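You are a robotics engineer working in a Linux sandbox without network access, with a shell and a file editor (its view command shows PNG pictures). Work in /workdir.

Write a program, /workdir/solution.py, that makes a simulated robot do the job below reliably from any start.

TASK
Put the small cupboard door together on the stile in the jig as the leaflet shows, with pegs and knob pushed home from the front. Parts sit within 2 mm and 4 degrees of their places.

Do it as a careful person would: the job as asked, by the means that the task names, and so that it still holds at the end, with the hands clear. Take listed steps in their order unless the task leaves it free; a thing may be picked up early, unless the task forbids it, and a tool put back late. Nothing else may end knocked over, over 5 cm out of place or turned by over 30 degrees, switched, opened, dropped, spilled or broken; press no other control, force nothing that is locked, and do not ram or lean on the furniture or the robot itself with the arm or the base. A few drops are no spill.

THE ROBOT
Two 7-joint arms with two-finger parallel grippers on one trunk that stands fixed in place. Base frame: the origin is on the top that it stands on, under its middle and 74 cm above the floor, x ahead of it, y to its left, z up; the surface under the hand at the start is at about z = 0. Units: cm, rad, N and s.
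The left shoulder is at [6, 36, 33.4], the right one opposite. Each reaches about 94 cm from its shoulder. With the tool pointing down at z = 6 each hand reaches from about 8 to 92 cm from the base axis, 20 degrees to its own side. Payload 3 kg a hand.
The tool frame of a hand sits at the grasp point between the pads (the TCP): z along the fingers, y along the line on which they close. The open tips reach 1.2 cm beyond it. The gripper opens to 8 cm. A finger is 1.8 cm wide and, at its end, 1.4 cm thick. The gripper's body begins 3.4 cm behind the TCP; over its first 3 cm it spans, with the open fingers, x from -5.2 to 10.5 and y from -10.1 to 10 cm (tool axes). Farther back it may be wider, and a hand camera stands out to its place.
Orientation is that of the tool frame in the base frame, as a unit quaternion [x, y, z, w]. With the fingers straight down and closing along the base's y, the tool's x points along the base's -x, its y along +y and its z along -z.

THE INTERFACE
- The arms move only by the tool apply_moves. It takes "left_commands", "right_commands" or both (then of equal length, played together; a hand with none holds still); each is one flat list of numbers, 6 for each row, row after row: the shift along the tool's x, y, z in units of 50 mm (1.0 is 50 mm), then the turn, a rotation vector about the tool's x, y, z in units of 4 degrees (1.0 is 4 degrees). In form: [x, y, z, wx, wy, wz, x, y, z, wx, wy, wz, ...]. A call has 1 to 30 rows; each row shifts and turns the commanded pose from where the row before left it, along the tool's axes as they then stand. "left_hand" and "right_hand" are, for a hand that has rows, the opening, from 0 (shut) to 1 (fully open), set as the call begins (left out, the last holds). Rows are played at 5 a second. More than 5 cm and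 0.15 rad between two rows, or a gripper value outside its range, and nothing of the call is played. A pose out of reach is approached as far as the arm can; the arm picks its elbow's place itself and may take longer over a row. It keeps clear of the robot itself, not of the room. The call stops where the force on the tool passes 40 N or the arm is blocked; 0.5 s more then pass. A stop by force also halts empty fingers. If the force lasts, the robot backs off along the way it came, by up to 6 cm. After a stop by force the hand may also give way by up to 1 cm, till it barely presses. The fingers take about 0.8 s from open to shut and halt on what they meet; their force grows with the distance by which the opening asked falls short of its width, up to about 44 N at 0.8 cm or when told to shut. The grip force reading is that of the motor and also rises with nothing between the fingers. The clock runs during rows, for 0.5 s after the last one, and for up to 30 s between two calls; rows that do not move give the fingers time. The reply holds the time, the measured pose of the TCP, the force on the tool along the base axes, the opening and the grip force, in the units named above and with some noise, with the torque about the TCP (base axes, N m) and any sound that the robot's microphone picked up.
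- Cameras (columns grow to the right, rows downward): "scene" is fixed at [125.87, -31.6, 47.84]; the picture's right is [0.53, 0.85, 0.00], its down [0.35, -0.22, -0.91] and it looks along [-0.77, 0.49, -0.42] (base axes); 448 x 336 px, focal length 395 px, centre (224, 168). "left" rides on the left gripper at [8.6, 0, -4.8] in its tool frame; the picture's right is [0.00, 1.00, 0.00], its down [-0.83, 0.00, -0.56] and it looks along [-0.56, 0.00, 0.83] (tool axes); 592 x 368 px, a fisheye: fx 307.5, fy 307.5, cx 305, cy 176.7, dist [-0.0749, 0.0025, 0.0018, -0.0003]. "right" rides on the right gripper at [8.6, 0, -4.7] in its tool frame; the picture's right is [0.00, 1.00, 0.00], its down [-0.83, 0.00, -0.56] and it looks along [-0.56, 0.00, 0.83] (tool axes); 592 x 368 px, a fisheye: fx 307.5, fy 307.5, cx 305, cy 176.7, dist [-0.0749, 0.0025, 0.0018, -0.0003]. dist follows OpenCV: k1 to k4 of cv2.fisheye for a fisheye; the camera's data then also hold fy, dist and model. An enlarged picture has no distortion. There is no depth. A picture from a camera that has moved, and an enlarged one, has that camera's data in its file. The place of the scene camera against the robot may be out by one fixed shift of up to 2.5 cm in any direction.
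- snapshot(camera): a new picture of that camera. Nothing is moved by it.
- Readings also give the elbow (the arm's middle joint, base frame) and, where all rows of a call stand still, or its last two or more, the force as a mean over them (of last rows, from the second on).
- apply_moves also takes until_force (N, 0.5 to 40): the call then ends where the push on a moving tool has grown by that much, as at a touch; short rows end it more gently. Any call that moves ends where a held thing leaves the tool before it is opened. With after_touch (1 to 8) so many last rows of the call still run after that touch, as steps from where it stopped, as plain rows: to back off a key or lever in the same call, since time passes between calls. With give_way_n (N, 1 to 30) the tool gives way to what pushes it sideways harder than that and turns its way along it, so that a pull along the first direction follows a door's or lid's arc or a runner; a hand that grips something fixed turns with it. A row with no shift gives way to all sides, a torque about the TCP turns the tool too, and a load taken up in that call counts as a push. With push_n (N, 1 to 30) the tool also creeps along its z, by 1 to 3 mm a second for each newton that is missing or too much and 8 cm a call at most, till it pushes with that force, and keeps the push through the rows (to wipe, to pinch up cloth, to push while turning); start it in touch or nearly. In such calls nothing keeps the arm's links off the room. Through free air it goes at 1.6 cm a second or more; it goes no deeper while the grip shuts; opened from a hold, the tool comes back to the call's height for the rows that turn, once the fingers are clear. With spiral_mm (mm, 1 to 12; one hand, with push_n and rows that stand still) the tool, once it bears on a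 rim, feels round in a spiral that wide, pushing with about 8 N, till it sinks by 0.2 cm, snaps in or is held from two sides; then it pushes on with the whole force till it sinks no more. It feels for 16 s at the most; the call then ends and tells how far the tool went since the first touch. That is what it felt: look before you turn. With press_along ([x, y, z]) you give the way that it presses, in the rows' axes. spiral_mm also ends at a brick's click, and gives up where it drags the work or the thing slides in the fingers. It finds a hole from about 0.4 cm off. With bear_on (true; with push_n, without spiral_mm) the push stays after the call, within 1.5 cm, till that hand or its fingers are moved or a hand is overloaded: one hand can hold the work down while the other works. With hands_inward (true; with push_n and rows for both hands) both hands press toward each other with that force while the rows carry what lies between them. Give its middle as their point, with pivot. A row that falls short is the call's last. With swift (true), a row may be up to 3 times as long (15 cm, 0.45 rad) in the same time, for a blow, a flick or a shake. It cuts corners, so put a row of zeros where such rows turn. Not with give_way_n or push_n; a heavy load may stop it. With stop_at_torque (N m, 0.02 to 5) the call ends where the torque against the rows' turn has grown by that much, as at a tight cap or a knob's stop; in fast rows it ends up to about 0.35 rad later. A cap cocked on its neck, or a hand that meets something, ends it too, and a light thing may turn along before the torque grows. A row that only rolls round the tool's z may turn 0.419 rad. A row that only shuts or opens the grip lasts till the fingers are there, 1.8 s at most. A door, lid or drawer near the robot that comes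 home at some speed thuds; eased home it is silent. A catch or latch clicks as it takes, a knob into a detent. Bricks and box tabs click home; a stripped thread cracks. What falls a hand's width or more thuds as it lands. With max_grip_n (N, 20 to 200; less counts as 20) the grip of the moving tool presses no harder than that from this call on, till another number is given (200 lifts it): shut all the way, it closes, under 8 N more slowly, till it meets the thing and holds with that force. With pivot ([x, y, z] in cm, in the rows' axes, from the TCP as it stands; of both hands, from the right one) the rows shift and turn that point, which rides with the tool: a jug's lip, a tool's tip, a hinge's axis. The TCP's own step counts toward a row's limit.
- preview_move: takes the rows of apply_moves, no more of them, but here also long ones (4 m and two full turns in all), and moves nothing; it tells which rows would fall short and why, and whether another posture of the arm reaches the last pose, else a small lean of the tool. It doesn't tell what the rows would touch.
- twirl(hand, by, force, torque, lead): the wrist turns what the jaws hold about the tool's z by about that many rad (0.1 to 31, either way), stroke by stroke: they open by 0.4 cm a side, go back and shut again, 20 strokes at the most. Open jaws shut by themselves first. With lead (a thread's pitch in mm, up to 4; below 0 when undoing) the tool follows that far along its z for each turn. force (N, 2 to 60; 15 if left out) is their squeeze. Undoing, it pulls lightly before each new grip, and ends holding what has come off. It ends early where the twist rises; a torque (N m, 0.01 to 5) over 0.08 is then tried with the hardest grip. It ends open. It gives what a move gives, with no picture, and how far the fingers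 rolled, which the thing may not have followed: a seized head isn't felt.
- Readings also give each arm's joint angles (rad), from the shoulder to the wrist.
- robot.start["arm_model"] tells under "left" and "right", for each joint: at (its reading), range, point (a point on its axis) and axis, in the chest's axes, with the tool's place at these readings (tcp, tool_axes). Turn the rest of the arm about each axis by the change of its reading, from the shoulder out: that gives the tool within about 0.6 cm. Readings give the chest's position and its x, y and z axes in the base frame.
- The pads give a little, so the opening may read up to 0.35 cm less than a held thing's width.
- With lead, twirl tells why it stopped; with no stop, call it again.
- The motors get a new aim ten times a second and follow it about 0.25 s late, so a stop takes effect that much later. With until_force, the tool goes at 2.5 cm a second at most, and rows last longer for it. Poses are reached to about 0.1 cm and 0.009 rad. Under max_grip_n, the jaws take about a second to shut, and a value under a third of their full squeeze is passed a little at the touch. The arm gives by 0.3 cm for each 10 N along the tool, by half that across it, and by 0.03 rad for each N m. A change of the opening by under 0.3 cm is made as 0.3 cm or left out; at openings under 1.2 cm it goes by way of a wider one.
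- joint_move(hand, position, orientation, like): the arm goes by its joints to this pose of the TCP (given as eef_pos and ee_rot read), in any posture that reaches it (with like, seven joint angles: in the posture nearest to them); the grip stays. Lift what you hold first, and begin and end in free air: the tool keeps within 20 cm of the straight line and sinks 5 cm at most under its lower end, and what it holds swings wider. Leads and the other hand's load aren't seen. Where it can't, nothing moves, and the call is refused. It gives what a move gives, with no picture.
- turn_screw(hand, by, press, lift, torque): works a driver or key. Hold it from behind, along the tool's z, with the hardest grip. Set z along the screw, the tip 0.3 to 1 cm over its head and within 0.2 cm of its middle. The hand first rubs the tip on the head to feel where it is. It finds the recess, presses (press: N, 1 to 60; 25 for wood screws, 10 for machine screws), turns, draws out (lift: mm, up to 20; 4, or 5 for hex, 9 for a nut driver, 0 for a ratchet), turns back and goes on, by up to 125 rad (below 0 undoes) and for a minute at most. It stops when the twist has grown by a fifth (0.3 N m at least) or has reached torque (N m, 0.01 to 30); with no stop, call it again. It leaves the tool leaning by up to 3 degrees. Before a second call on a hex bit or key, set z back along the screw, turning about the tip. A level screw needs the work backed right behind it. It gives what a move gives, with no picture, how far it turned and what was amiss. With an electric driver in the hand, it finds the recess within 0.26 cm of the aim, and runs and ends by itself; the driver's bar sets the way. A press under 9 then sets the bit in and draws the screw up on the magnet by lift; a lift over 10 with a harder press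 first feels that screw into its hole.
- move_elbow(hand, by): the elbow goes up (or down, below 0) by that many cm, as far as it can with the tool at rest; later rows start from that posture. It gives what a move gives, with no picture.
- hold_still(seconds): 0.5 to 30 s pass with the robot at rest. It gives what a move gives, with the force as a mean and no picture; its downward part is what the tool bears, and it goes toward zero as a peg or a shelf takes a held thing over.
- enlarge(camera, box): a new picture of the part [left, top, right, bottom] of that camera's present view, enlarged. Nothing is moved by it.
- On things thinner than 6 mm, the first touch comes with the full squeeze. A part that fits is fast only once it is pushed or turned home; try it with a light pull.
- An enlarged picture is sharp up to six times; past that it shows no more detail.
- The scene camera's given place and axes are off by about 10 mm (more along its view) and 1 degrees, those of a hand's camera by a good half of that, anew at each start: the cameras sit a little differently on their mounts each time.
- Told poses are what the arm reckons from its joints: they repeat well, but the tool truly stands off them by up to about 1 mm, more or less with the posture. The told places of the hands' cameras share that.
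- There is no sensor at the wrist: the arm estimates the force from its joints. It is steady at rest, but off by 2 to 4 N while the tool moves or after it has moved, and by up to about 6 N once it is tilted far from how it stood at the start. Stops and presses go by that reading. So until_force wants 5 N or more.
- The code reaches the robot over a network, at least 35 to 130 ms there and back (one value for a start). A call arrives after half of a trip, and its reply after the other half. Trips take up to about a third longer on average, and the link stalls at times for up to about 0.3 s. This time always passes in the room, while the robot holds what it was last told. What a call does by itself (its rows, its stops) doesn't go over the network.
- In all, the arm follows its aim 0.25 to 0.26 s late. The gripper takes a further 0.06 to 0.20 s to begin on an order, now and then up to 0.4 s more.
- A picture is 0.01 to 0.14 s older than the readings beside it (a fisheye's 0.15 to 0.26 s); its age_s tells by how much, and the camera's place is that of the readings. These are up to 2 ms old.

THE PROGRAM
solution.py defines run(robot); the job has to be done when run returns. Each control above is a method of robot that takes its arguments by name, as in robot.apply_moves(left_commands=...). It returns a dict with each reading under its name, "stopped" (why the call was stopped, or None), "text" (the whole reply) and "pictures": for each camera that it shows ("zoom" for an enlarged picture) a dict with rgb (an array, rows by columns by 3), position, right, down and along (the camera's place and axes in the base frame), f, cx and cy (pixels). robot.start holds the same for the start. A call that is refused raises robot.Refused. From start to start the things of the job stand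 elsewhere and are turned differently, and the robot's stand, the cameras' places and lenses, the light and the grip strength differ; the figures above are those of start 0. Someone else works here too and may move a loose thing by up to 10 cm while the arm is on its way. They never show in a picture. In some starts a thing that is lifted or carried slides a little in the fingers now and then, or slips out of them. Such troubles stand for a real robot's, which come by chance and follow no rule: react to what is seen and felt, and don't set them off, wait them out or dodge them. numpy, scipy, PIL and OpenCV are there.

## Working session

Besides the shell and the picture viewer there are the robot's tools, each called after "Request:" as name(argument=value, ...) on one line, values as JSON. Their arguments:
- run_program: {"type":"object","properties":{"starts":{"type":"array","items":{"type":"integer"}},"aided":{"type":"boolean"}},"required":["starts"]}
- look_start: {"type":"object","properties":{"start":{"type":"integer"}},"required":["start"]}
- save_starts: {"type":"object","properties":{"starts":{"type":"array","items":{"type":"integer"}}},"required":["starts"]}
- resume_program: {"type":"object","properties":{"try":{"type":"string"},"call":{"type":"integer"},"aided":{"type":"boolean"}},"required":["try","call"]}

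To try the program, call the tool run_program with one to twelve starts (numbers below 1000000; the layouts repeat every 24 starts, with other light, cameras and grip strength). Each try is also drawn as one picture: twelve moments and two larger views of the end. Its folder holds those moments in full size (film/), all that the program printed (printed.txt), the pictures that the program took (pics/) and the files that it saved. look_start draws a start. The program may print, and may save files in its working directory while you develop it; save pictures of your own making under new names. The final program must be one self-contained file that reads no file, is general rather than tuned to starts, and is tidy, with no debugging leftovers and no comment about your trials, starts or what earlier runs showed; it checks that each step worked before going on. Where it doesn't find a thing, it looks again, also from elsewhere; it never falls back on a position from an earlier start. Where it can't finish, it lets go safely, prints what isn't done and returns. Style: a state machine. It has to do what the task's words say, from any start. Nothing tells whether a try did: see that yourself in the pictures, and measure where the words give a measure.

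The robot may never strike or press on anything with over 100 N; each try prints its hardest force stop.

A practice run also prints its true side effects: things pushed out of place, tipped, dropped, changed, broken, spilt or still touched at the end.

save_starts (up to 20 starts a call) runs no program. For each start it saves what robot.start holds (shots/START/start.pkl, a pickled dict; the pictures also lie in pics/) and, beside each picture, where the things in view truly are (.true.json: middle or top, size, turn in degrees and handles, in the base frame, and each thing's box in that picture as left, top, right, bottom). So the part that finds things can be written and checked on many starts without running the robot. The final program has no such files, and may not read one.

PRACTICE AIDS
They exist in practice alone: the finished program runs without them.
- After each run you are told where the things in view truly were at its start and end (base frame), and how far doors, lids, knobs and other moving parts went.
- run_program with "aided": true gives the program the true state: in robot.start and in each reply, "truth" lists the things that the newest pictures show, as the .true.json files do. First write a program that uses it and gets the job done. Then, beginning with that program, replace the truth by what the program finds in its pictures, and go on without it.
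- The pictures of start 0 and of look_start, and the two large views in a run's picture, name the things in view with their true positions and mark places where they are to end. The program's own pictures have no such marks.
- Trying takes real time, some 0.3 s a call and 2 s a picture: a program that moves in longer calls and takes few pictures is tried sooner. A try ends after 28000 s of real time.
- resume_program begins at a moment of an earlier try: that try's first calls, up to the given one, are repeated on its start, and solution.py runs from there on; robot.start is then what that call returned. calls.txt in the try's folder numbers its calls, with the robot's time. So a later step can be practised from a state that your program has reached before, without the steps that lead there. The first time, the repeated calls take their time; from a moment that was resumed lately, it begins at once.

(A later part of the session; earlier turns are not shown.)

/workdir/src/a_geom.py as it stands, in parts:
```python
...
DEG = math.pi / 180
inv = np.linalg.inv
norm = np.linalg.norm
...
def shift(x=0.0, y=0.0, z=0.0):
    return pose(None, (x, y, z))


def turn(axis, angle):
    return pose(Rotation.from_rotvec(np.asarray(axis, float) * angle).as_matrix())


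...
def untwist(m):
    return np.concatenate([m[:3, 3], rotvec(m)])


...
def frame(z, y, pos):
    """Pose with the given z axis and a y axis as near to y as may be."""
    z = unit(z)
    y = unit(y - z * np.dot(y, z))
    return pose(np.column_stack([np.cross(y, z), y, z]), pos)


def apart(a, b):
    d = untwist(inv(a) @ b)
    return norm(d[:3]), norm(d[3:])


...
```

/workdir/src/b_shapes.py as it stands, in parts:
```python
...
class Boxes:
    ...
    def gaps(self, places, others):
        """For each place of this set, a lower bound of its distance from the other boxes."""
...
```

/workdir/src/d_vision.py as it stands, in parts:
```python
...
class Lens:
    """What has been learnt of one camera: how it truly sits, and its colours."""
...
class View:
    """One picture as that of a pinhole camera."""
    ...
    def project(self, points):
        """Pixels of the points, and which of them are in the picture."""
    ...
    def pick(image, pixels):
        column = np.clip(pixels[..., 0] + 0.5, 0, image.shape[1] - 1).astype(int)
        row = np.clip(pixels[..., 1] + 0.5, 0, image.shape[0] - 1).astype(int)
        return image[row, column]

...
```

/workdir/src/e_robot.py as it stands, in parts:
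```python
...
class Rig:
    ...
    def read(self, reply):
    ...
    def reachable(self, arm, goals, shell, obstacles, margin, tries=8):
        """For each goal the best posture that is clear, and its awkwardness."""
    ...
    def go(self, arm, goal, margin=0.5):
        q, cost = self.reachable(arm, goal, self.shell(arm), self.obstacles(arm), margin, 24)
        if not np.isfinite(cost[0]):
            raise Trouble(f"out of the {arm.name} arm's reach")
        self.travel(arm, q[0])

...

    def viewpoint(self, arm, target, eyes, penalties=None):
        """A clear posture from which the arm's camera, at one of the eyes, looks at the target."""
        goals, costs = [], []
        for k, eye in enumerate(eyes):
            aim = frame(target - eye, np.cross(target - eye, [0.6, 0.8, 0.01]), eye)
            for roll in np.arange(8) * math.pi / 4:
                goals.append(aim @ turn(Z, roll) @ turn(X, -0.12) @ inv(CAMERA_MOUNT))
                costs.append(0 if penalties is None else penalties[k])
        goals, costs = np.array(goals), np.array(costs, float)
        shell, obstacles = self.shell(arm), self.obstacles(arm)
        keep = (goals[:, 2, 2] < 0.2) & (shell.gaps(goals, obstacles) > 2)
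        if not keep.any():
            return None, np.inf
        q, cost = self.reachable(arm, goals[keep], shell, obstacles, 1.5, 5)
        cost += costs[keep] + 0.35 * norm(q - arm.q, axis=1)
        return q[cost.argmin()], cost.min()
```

```bash
cd /workdir; python3 - <<'E'
p='/workdir/src/e_robot.py'; s=open(p).read()
i=s.index('    def viewpoint(')
s=s[:i]+'''    def viewpoint(self, arm, target, eyes, penalties=None, unlike=()):
        """A clear posture from which the arm's camera, at one of the eyes, looks at the target.

        Cameras that are turned as in the views named by unlike count as worse.
        """
        goals, costs = [], []
        for k, eye in enumerate(eyes):
            aim = frame(target - eye, np.cross(target - eye, [0.6, 0.8, 0.01]), eye)
            for roll in np.arange(10) * math.pi / 5:
                camera = aim @ turn(Z, roll) @ turn(X, -0.08)
                goals.append(camera @ inv(CAMERA_MOUNT))
                costs.append((0 if penalties is None else penalties[k])
                             + sum(max(0, camera[:3, 1] @ v.told[:3, 1]) ** 2 for v in unlike))
        goals, costs = np.array(goals), np.array(costs, float)
        shell, obstacles = self.shell(arm), self.obstacles(arm)
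        keep = (goals[:, 2, 2] < 0.2) & (shell.gaps(goals, obstacles) > 2)
        if not keep.any():
            return None, np.inf
        q, cost = self.reachable(arm, goals[keep], shell, obstacles, 1.5, 5)
        cost += costs[keep] + 0.3 * norm(q - arm.q, axis=1)
        return q[cost.argmin()], cost.min()

    def park(self, arm):
        """Draw the arm back, high on its own side."""
        goal = frame(-Z, Y, arm.chain.points[0] * [1, 1.35, 0] + [33, 0, 46])
        if apart(arm.pose, goal)[0] > 3:
            self.go(arm, goal)
'''
open(p,'w').write(s)
E
cat > src/f_find.py <<'E'


# ----------------------------------------------------------------------------
# Finding things
# ----------------------------------------------------------------------------
def grid(*axes):
    return np.array(list(itertools.product(*axes)), float)


def on_table(places):
    """Poses from rows of x, y and turn."""
    places = np.atleast_2d(places)
    m = np.tile(np.eye(4), (len(places), 1, 1))
    m[:, 0, 0] = m[:, 1, 1] = np.cos(places[:, 2])
    m[:, 1, 0], m[:, 0, 1] = np.sin(places[:, 2]), -np.sin(places[:, 2])
    m[:, :2, 3] = places[:, :2]
    return m


def likeness(views, images, poses, points, pattern):
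    """How well the images, read at the points of each pose, follow the pattern (-1 to 1)."""
    score = np.zeros(len(poses))
    for first in range(0, len(poses), 2000):
        part = poses[first:first + 2000]
        world = points @ part[:, :3, :3].transpose(0, 2, 1) + part[:, None, :3, 3]
        total, weight = 0, 0.35 * len(points)
        for view, image in zip(views, images):
            pixels, seen = view.project(world)
            values = view.pick(image, pixels)
            count = np.maximum(seen.sum(axis=1), 1)
            a = (values - ((values * seen).sum(axis=1) / count)[:, None]) * seen
            b = (pattern - ((pattern * seen).sum(axis=1) / count)[:, None]) * seen
            total += count * (a * b).sum(axis=1) / np.sqrt(
                ((a * a).sum(axis=1) + 0.002 * count) * ((b * b).sum(axis=1) + 0.05 * count))
            weight += count
        score[first:first + 2000] = total / weight
    return score


def climb(score, places, spread, rng, rounds=7):
    """The best place near the most promising ones, and its score."""
    values = score(places)
    for k in range(rounds):
        best = np.argsort(-values)[:max(3, 20 - 4 * k)]
        trials = np.repeat(places[best], 30, axis=0)
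        trials += rng.normal(size=trials.shape) * spread * 0.7 ** k
        places, values = np.vstack([places[best], trials]), np.concatenate([values[best], score(trials)])
    return places[values.argmax()], values.max()


def find_board(views, rng, near=None):
    """The board's pose from its colours: blue within its rim, wood in the jig, cherry in the racks."""
    blue = np.vstack([grid(np.arange(-33, 34, 6), (-15, -5, 0, 10, 15), [DECK]),
                      grid((-33, 33), np.arange(-12, 13, 4), [DECK])])
    table = np.vstack([grid(np.arange(-33, 34, 4), (-19.5, 19.5), [DECK]),
                       grid((-37.5, 37.5), np.arange(-16, 17, 3), [DECK])])
    wood = np.vstack([grid(np.arange(-11, 12, 2), [5], [7.2]), grid(np.arange(-11, 12, 3), [-11], [3.4])])
    cherry = grid((23, 25, 27), (4, 11.5), (6, 9))
    points = np.vstack([blue, table, wood, cherry])
    pattern = np.repeat([-1.0, 0.2, 1.0, 2.0], [len(blue), len(table), len(wood), len(cherry)])
    images = [cv2.GaussianBlur(np.clip(v.warmth, -0.45, 0.3), (0, 0), v.f / 200) for v in views]
    if near is None:
        places = grid(np.arange(20, 85, 3.5), np.arange(-45, 46, 3.5), np.arange(0, 360, 7.5) * DEG)
    else:
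        places = grid(np.arange(-12, 13, 2), np.arange(-12, 13, 2), np.arange(-12, 13, 3) * DEG)
        places += near[0, 3], near[1, 3], math.atan2(near[1, 0], near[0, 0])
    place, score = climb(lambda p: likeness(views, images, on_table(p), points, pattern),
                         places, np.array([1.5, 1.5, 0.05]), rng)
    return on_table(place)[0], score
E
cat > dev/rec.py <<'E'


import pickle, time as _time
np.set_printoptions(precision=3, suppress=True, linewidth=170)
def _pack(r):
    r=dict(r); r['pictures']={c:{**p,'rgb':cv2.imencode('.png',p['rgb'])[1].tobytes()} for c,p in r.get('pictures',{}).items()}
    return r
class Rec:
    def __init__(s,robot):
        s.r=robot; s.start=robot.start; s.Refused=robot.Refused; s.f=open('rec.pkl','wb'); pickle.dump(('start',{},_pack(robot.start)),s.f); s.n=0; s.truth=robot.start.get('truth'); s.time=0
    def __getattr__(s,name):
        def call(**kw):
            s.n+=1
            try: r=getattr(s.r,name)(**kw)
            except s.Refused as e:
                print('   [refused]',name,e); pickle.dump((name,kw,str(e)),s.f); s.f.flush(); raise
            pickle.dump((name,kw,_pack(r)),s.f); s.f.flush()
            s.time=r.get('time',s.time)
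            if r.get('truth'): s.truth=r['truth']
            if r['stopped']: print(f'   [call {s.n} {name} stopped]',r['stopped'][:150])
            for k in r:
                if 'sound' in k or 'hear' in k or 'microphone' in k: print(f'   [call {s.n}]',k,r[k])
            return r
        return call
_run=run
def run(robot):
    t=_time.time()
    try: _run(Rec(robot))
    finally: print('real',round(_time.time()-t),'cpu',round(_time.process_time()))
E
cat >> dev/lib.py <<'E'
def unpack(r):
    if isinstance(r,str): return r
    r['pictures']={c:{**p,'rgb':cv2.imdecode(np.frombuffer(p['rgb'],np.uint8),1)} for c,p in r['pictures'].items()}; return r
def records(d):
    f=open(d+'/rec.pkl','rb')
    while True:
        try: n,kw,r=pickle.load(f)
        except EOFError: return
        yield n,kw,unpack(r)
class End(BaseException): pass
class Replay:
    class Refused(Exception): pass
    def __init__(s,d,upto=10**9):
        s.it=records(d); s.start=next(s.it)[2]; s.n=0; s.upto=upto; s.truth=s.start.get('truth'); s.time=0
    def __getattr__(s,name):
        def call(**kw):
            s.n+=1
            try: n,k,r=next(s.it)
            except StopIteration: raise End('end')
            if n!=name or s.n>s.upto: raise End(f'call {s.n}: recorded {n}, asked {name}')
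            if isinstance(r,str): raise s.Refused(r)
            s.time=r.get('time',s.time)
            if r.get('truth'): s.truth=r['truth']
            return r
        return call
def true_things(start):
    import json
    T={}
    for c in ['scene','right','left']:
        for t in json.load(open(f'/workdir/shots/{start%24}/pics/000_{c}.true.json'))['things']: T[t['name'],tuple(t['centre'])]=t
    return list(T.values())
def true_board(start):
    b=[t for t in true_things(start) if t['name']=='door board'][0]; return shift(*b['centre'][:2],0)@turn(Z,135*DEG)
E
cat > dev/t6.py <<'E'
exec(open('/workdir/dev/lib.py').read())
rng=np.random.default_rng(0)
for i in range(24):
    d=pickle.load(open(f'shots/{i}/start.pkl','rb')); t=time.time()
    V=[View(d['pictures'][c],Lens([1]*6)) for c in ('scene','right','left')]
    B,s=find_board(V,rng); e=untwist(inv(true_board(i))@B)
    print(i,e[[0,1,5]].round(2),round(s,2),round(time.time()-t,1))
E
python3 dev/t6.py
```

```text
0 [ 3.23  0.67 -0.06] 0.59 0.7
1 [ 0.6   0.29 -0.  ] 0.58 0.6
2 [ 0.84 -0.67  0.01] 0.61 0.6
3 [ 1.73 -0.23 -0.03] 0.58 0.6
4 [-0.31  0.29 -0.01] 0.64 0.6
5 [-0.22  0.58  0.04] 0.67 0.6
6 [ 1.15  0.79 -0.06] 0.6 0.6
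7 [ 0.77  1.13 -0.  ] 0.58 0.6
8 [0.81 0.35 0.05] 0.54 0.6
9 [1.37 1.47 0.04] 0.58 0.6
10 [-0.8   0.75 -0.  ] 0.62 0.6
11 [ 1.4  -0.38 -0.03] 0.64 0.6
12 [-1.07 -0.45 -0.  ] 0.55 0.6
13 [-0.66  0.22 -0.03] 0.65 0.6
14 [ 1.36  0.59 -0.04] 0.64 0.6
15 [-0.36 -0.9  -0.02] 0.57 0.6
16 [ 4.49  0.   -0.01] 0.55 0.6
17 [-1.61  0.1  -0.01] 0.66 0.6
18 [-0.15 -0.03 -0.01] 0.6 0.6
19 [1.27 0.14 0.04] 0.54 0.6
20 [-0.1  -0.21  0.  ] 0.64 0.6
21 [-0.72  0.86 -0.01] 0.49 0.7
22 [ 0.98 -1.33 -0.02] 0.51 0.6
23 [0.35 0.52 0.03] 0.56 0.6
```

```bash
cd /workdir; ls -la . src dev runs; wc -l src/*.py dev/*.py
```

```text
.:
total 48
drwxr-xr-x  8 agent agent 4096 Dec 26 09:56 .
drwxr-xr-x 22 root  root  4096 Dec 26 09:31 ..
drwxr-xr-x  2 agent agent 4096 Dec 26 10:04 dev
drwxr-xr-x  2 agent agent 4096 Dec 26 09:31 pics
drwxr-xr-x  8 agent agent 4096 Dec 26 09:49 runs
drwxr-xr-x 26 agent agent 4096 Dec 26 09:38 shots
-rw-r--r--  1 agent agent 9425 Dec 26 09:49 solution.py
drwxr-xr-x  2 agent agent 4096 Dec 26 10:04 src
drwxr-xr-x  3 agent agent 4096 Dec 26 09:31 start0

dev:
total 6512
drwxr-xr-x 2 agent agent    4096 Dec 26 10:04 .
drwxr-xr-x 8 agent agent    4096 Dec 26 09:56 ..
-rw-r--r-- 1 agent agent    2893 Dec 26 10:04 lib.py
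-rw-r--r-- 1 agent agent 2466225 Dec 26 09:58 m.png
-rw-r--r-- 1 agent agent 2304339 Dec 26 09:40 m2.png
-rw-r--r-- 1 agent agent    3005 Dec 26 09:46 mini.py
-rw-r--r-- 1 agent agent     469 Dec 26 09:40 mont.py
-rw-r--r-- 1 agent agent    1884 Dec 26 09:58 pfit.py
-rw-r--r-- 1 agent agent    1288 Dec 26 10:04 rec.py
-rw-r--r-- 1 agent agent 1828462 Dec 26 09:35 s0.png
-rw-r--r-- 1 agent agent     669 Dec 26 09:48 show.py
-rw-r--r-- 1 agent agent    1138 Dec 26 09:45 t1.py
-rw-r--r-- 1 agent agent    1068 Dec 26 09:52 t2.py
-rw-r--r-- 1 agent agent    1252 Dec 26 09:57 t3.py
-rw-r--r-- 1 agent agent    1703 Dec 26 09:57 t4.py
-rw-r--r-- 1 agent agent    1917 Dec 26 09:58 t5.py
-rw-r--r-- 1 agent agent     361 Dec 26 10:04 t6.py
-rw-r--r-- 1 agent agent    1060 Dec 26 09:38 truth.py

runs:
total 32
drwxr-xr-x 8 agent agent 4096 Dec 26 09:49 .
drwxr-xr-x 8 agent agent 4096 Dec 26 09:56 ..
drwxr-xr-x 3 agent agent 4096 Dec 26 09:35 002_start1
drwxr-xr-x 4 agent agent 4096 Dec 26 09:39 004_start2
drwxr-xr-x 4 agent agent 4096 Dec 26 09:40 005_start2
drwxr-xr-x 4 agent agent 4096 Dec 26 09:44 006_start26
drwxr-xr-x 4 agent agent 4096 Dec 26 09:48 007_start2
drwxr-xr-x 4 agent agent 4096 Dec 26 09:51 008_start2

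src:
total 68
drwxr-xr-x 2 agent agent  4096 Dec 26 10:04 .
drwxr-xr-x 8 agent agent  4096 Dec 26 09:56 ..
-rw-r--r-- 1 agent agent  4993 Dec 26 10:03 a_geom.py
-rw-r--r-- 1 agent agent  8285 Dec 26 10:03 b_shapes.py
-rw-r--r-- 1 agent agent  4861 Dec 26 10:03 c_models.py
-rw-r--r-- 1 agent agent 11123 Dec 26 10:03 d_vision.py
-rw-r--r-- 1 agent agent 15372 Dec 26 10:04 e_robot.py
-rw-r--r-- 1 agent agent  3434 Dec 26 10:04 f_find.py
  143 src/a_geom.py
  194 src/b_shapes.py
  109 src/c_models.py
  195 src/d_vision.py
  286 src/e_robot.py
   69 src/f_find.py
   60 dev/lib.py
   50 dev/mini.py
   10 dev/mont.py
   29 dev/pfit.py
   29 dev/rec.py
   13 dev/show.py
   17 dev/t1.py
   15 dev/t2.py
   16 dev/t3.py
   27 dev/t4.py
   24 dev/t5.py
    7 dev/t6.py
   18 dev/truth.py
 1311 total
```

```bash
cd /workdir; cat src/a_geom.py src/b_shapes.py
```

```text
import itertools
import math

import cv2
import numpy as np
from scipy import ndimage
from scipy.optimize import least_squares
from scipy.sparse.csgraph import dijkstra
from scipy.spatial.transform import Rotation

# ----------------------------------------------------------------------------
# Geometry helpers (cm, rad; poses are 4 x 4 matrices)
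# ----------------------------------------------------------------------------
X, Y, Z = np.eye(3)
DEG = math.pi / 180
inv = np.linalg.inv
norm = np.linalg.norm


def pose(rot=None, pos=(0, 0, 0)):
    m = np.eye(4)
    if rot is not None:
        m[:3, :3] = rot
    m[:3, 3] = pos
    return m


def shift(x=0.0, y=0.0, z=0.0):
    return pose(None, (x, y, z))


def turn(axis, angle):
    return pose(Rotation.from_rotvec(np.asarray(axis, float) * angle).as_matrix())


def twist(v):
    """Pose from three shifts and a rotation vector."""
    return pose(Rotation.from_rotvec(v[3:6]).as_matrix(), v[:3])


def rotvec(m):
    return Rotation.from_matrix(m[..., :3, :3]).as_rotvec()


def untwist(m):
    return np.concatenate([m[:3, 3], rotvec(m)])


def moved(m, by):
    out = m.copy()
    out[:3, 3] += by
    return out


def carry(m, points):
    return np.asarray(points, float) @ m[:3, :3].T + m[:3, 3]


def unit(v):
    v = np.asarray(v, float)
    return v / np.maximum(norm(v, axis=-1, keepdims=True), 1e-12)


def frame(z, y, pos):
    """Pose with the given z axis and a y axis as near to y as may be."""
    z = unit(z)
    y = unit(y - z * np.dot(y, z))
    return pose(np.column_stack([np.cross(y, z), y, z]), pos)


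def apart(a, b):
    d = untwist(inv(a) @ b)
    return norm(d[:3]), norm(d[3:])


def between(a, b, s):
    rot = a[:3, :3] @ Rotation.from_rotvec(s * rotvec(inv(a) @ b)).as_matrix()
    return pose(rot, a[:3, 3] + s * (b[:3, 3] - a[:3, 3]))


class Chain:
    """Kinematics of one arm, for many postures at once."""

    def __init__(self, model, chest):
        self.at = np.array(model["at"])
        self.low, self.high = np.array(model["range"]).T
        self.points = carry(chest, model["point"])
        self.axes = unit(np.array(model["axis"]) @ chest[:3, :3].T)
        rot = Rotation.from_matrix(np.array(model["tool_axes"]).T).as_matrix()
        self.tool = chest @ pose(rot, model["tcp"])
        self.skew = np.array([np.cross(np.eye(3), a) for a in self.axes])

    def links(self, q):
        """How each link has moved from the model's posture: (n, 7, 4, 4)."""
        d = np.atleast_2d(q) - self.at
        out = np.zeros((len(d), 7, 4, 4))
        out[:, :, 3, 3] = 1
        rot = (np.eye(3) + np.sin(d)[..., None, None] * self.skew
               + (1 - np.cos(d))[..., None, None] * (self.skew @ self.skew))
        out[:, :, :3, :3] = rot
        out[:, :, :3, 3] = self.points - np.einsum("njab,jb->nja", rot, self.points)
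        for j in range(1, 7):
            out[:, j] = out[:, j - 1] @ out[:, j]
        return out

    def forward(self, q):
        return self.links(q)[:, 6] @ self.tool

    def jacobian(self, q):
        links = self.links(q)
        tool = links[:, 6] @ self.tool
        axes = np.einsum("njab,jb->nja", links[..., :3, :3], self.axes)
        points = np.einsum("njab,jb->nja", links[..., :3, :3], self.points) + links[..., :3, 3]
        slide = np.cross(axes, tool[:, None, :3, 3] - points) / 30
        return tool, np.concatenate([slide, axes], axis=2).transpose(0, 2, 1)

    def solve(self, goals, seeds, steps=40, centre=0.0):
        """Postures for the goals from the seeds, and which of them arrived."""
        q = np.array(seeds, float).reshape(-1, 7)
        goals = np.broadcast_to(goals, (len(q), 4, 4))
        low, high = self.low + 0.04, self.high - 0.04
        for step in range(steps + 1):
            tool, jac = self.jacobian(q)
            err = np.concatenate([(goals[:, :3, 3] - tool[:, :3, 3]) / 30,
                                  rotvec(goals[:, :3, :3] @ tool[:, :3, :3].transpose(0, 2, 1))], axis=1)
            size = norm(err, axis=1)
            if step == steps or (size.max() < 2e-4 and not centre):
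                break
            free = np.clip(np.minimum(q - low, high - q) / 0.15, 0.05, 1)
            weighted = jac * free[:, None, :]
            square = weighted @ jac.transpose(0, 2, 1) + (1e-4 + 0.05 * size ** 2)[:, None, None] * np.eye(6)
            wish = np.zeros_like(q)
            if centre and step < steps - 6:
                wish = centre * (np.exp((self.low - q) / 0.35) - np.exp((q - self.high) / 0.35))
                err = err - np.einsum("nab,nb->na", jac, wish)
            dq = wish + np.einsum("nab,na->nb", weighted, np.linalg.solve(square, err[..., None])[..., 0])
            dq *= np.minimum(1, 0.6 / np.maximum(np.abs(dq).max(axis=1), 1e-9))[:, None]
            q = np.clip(q + dq, low, high)
        return q, size < 2e-3

    def room(self, q):
        """Distance of the nearest joint from its limit."""
        return np.minimum(q - self.low, self.high - q).min(axis=-1)


# ----------------------------------------------------------------------------
# Shapes: boxes (for hiding and for clearance) and edges (for fitting)
# ----------------------------------------------------------------------------
class Boxes:
    """A set of oriented boxes."""

    def __init__(self, poses=(), halves=()):
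        self.poses = np.array(poses, float).reshape(-1, 4, 4)
        self.halves = np.array(halves, float).reshape(-1, 3)

    @staticmethod
    def span(x, y, z):
        low, high = np.sort(np.array([x, y, z], float), axis=1).T
        return Boxes([shift(*(low + high) / 2)], [(high - low) / 2])

    def __add__(self, other):
        return Boxes(np.concatenate([self.poses, other.poses]), np.concatenate([self.halves, other.halves]))

    def __len__(self):
        return len(self.halves)

    def at(self, m):
        return Boxes(m @ self.poses, self.halves)

    def grown(self, by):
        return Boxes(self.poses, np.maximum(self.halves + by, 0.01))

    def only(self, which):
        return Boxes(self.poses[which], self.halves[which])

    def local(self, points):
        """The points in each box's frame: (boxes, points, 3)."""
        return (points[None] - self.poses[:, None, :3, 3]) @ self.poses[:, :3, :3]

    def distances(self, points):
        """Signed distance of each point from each box: (boxes, points)."""
        d = np.abs(self.local(points)) - self.halves[:, None]
        return norm(np.maximum(d, 0), axis=2) + np.minimum(d.max(axis=2), 0)

    def hide(self, eye, points):
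        """Which of the points lie behind a box, seen from the eye."""
        hidden = np.zeros(len(points), bool)
        for m, half in zip(self.poses, self.halves):
            start = (eye - m[:3, 3]) @ m[:3, :3]
            way = (points - eye) @ m[:3, :3]
            way[np.abs(way) < 1e-9] = 1e-9
            middle, width = -start / way, half / np.abs(way)
            enter, leave = (middle - width).max(axis=1), (middle + width).min(axis=1)
            hidden |= (enter < leave) & (enter < 1) & (leave > 0)
        return hidden

    def gaps(self, places, others):
        """For each place of this set, a lower bound of its distance from the other boxes."""
        mine = places[:, None] @ self.poses[None]
        best = np.full(len(places), 5.0)
        if not len(others) or not len(self):
            return best
        near = others.distances(mine[..., :3, 3].reshape(-1, 3)).reshape(len(others), len(places), -1)
        o, n, k = np.nonzero(near - norm(self.halves, axis=1) < 3)
        back = others.poses[o, :3, :3].transpose(0, 2, 1)
        rot = back @ mine[n, k, :3, :3]
        t = np.einsum("nab,nb->na", back, mine[n, k, :3, 3] - others.poses[o, :3, 3])
        a, b, size = others.halves[o], self.halves[k], np.abs(rot)
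        gap = np.maximum((np.abs(t) - a - np.einsum("nab,nb->na", size, b)).max(axis=1),
                         (np.abs(np.einsum("nab,na->nb", rot, t)) - b
                          - np.einsum("nab,na->nb", size, a)).max(axis=1))
        for i, j in itertools.product(range(3), range(3)):
            i1, i2, j1, j2 = (i + 1) % 3, (i + 2) % 3, (j + 1) % 3, (j + 2) % 3
            length = np.hypot(rot[:, i1, j], rot[:, i2, j])
            across = (np.abs(t[:, i2] * rot[:, i1, j] - t[:, i1] * rot[:, i2, j])
                      - a[:, i1] * size[:, i2, j] - a[:, i2] * size[:, i1, j]
                      - b[:, j1] * size[:, i, j2] - b[:, j2] * size[:, i, j1])
            gap = np.where(length > 0.05, np.maximum(gap, across / np.maximum(length, 0.05)), gap)
        np.minimum.at(best, n, gap)
        return best


class Shape:
    """The boxes that fill a thing, and its edges.

    An edge is its two ends, the normals of its two faces and, where the thing stands out
    by its colour, the way toward the warmer side.
    """

    def __init__(self):
        self.boxes = Boxes()
        self.edges = np.zeros((0, 5, 3))
        self.smooth = np.zeros(0, bool)

    def edge(self, a, b, one, two, smooth=False, warm=(0, 0, 0)):
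        self.edges = np.concatenate([self.edges, [[a, b, unit(one), unit(two), unit(warm)]]])
        self.smooth = np.append(self.smooth, smooth)

    def place(self, m):
        self.boxes = self.boxes.at(m)
        self.edges = self.edges @ m[:3, :3].T
        self.edges[:, :2] += m[:3, 3]

    def block(self, x, y, z, skip=None, tone=0):
        """A box with its twelve edges, less those round the face whose normal is skip."""
        box = Boxes.span(x, y, z)
        self.boxes += box
        middle, half = box.poses[0, :3, 3], box.halves[0]
        for k, s, t in itertools.product(range(3), (-1, 1), (-1, 1)):
            along, one, two = np.eye(3)[k], s * np.eye(3)[(k + 1) % 3], t * np.eye(3)[(k + 2) % 3]
            if skip is None or max(one @ skip, two @ skip) < 0.5:
                self.edge(middle + (one + two - along) * half, middle + (one + two + along) * half,
                          one, two, warm=-tone * (one + two))

    def mark(self, corners, normal):
        """The closed outline of an opening in a face."""
        for a, b in zip(corners, np.roll(corners, -1, axis=0)):
            self.edge(a, b, normal, normal)

    def hole(self, middle, normal, radius):
        one = unit(np.cross(normal, X))
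        angles = np.arange(20)[:, None] * math.pi / 10
        ring = np.cos(angles) * one + np.sin(angles) * np.cross(normal, one)
        self.mark(np.array(middle) + 1.008 * radius * ring, normal)

    def loft(self, rings, smooth=False, ends=(True, True), tone=0):
        """The skin over rings of corners that follow one another along an axis."""
        rings = np.array(rings, float)
        axis = unit(rings[-1].mean(axis=0) - rings[0].mean(axis=0))
        after = np.roll(rings, -1, axis=1)
        faces = unit(np.cross(after[:-1] - rings[:-1], rings[1:] - rings[:-1]))
        outward = rings[0, 0] + after[0, 0] + rings[1, 0] + after[1, 0] - 2 * (rings[0] + rings[1]).mean(axis=0)
        faces *= np.sign(faces[0, 0] @ outward)
        count = rings.shape[1]
        for r, k in itertools.product(range(len(rings)), range(count)):
            first, last = r == 0, r == len(rings) - 1
            if not last:
                one, two = faces[r, k - 1], faces[r, k]
                self.edge(rings[r, k], rings[r + 1, k], one, two, smooth, -tone * (one + two))
            if (ends[0] or not first) and (ends[1] or not last):
                one, two = -axis if first else faces[r - 1, k], axis if last else faces[r, k]
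                self.edge(rings[r, k], after[r, k], one, two, warm=-tone * (one + two))

    def turned(self, profile):
        """A lathe-turned thing along y, from pairs of y and radius."""
        angles = np.arange(36) * math.pi / 18
        self.loft([np.column_stack([r * np.cos(angles), np.full(36, y), r * np.sin(angles)])
                   for y, r in profile], smooth=True, tone=1)
        for (y0, r0), (y1, r1) in zip(profile, profile[1:]):
            if abs(y1 - y0) > 0.1:
                r = min(r0, r1)
                for k in range(4):
                    slab = Boxes.span((-0.92 * r, 0.92 * r), (y0, y1), (-0.38 * r, 0.38 * r))
                    self.boxes += slab.at(turn(Y, k * math.pi / 4))


def oblong(x, y, z):
    return np.array([[x[0], y[0], z], [x[1], y[0], z], [x[1], y[1], z], [x[0], y[1], z]], float)


def both(half, middle=0.0):
    return middle - half, middle + half


class Body:
    """A shape at a pose in the base frame, or riding on another body."""

    def __init__(self, kind, shape, place, base=None):
        self.kind, self.shape, self.base, self.place = kind, shape, base, place

    @property
    def pose(self):
        return self.place if self.base is None else self.base.pose @ self.place

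    @pose.setter
    def pose(self, m):
        self.place = m if self.base is None else inv(self.base.pose) @ m

    def ride(self, base):
        m = self.pose
        self.base = base
        self.pose = m

    def lineage(self):
        return [self] + (self.base.lineage() if self.base else [])

    @property
    def boxes(self):
        return self.shape.boxes.at(self.pose)

    @property
    def middle(self):
        return self.pose[:3, 3]


def boxes_of(bodies):
    return sum((b.boxes for b in bodies), Boxes())
```

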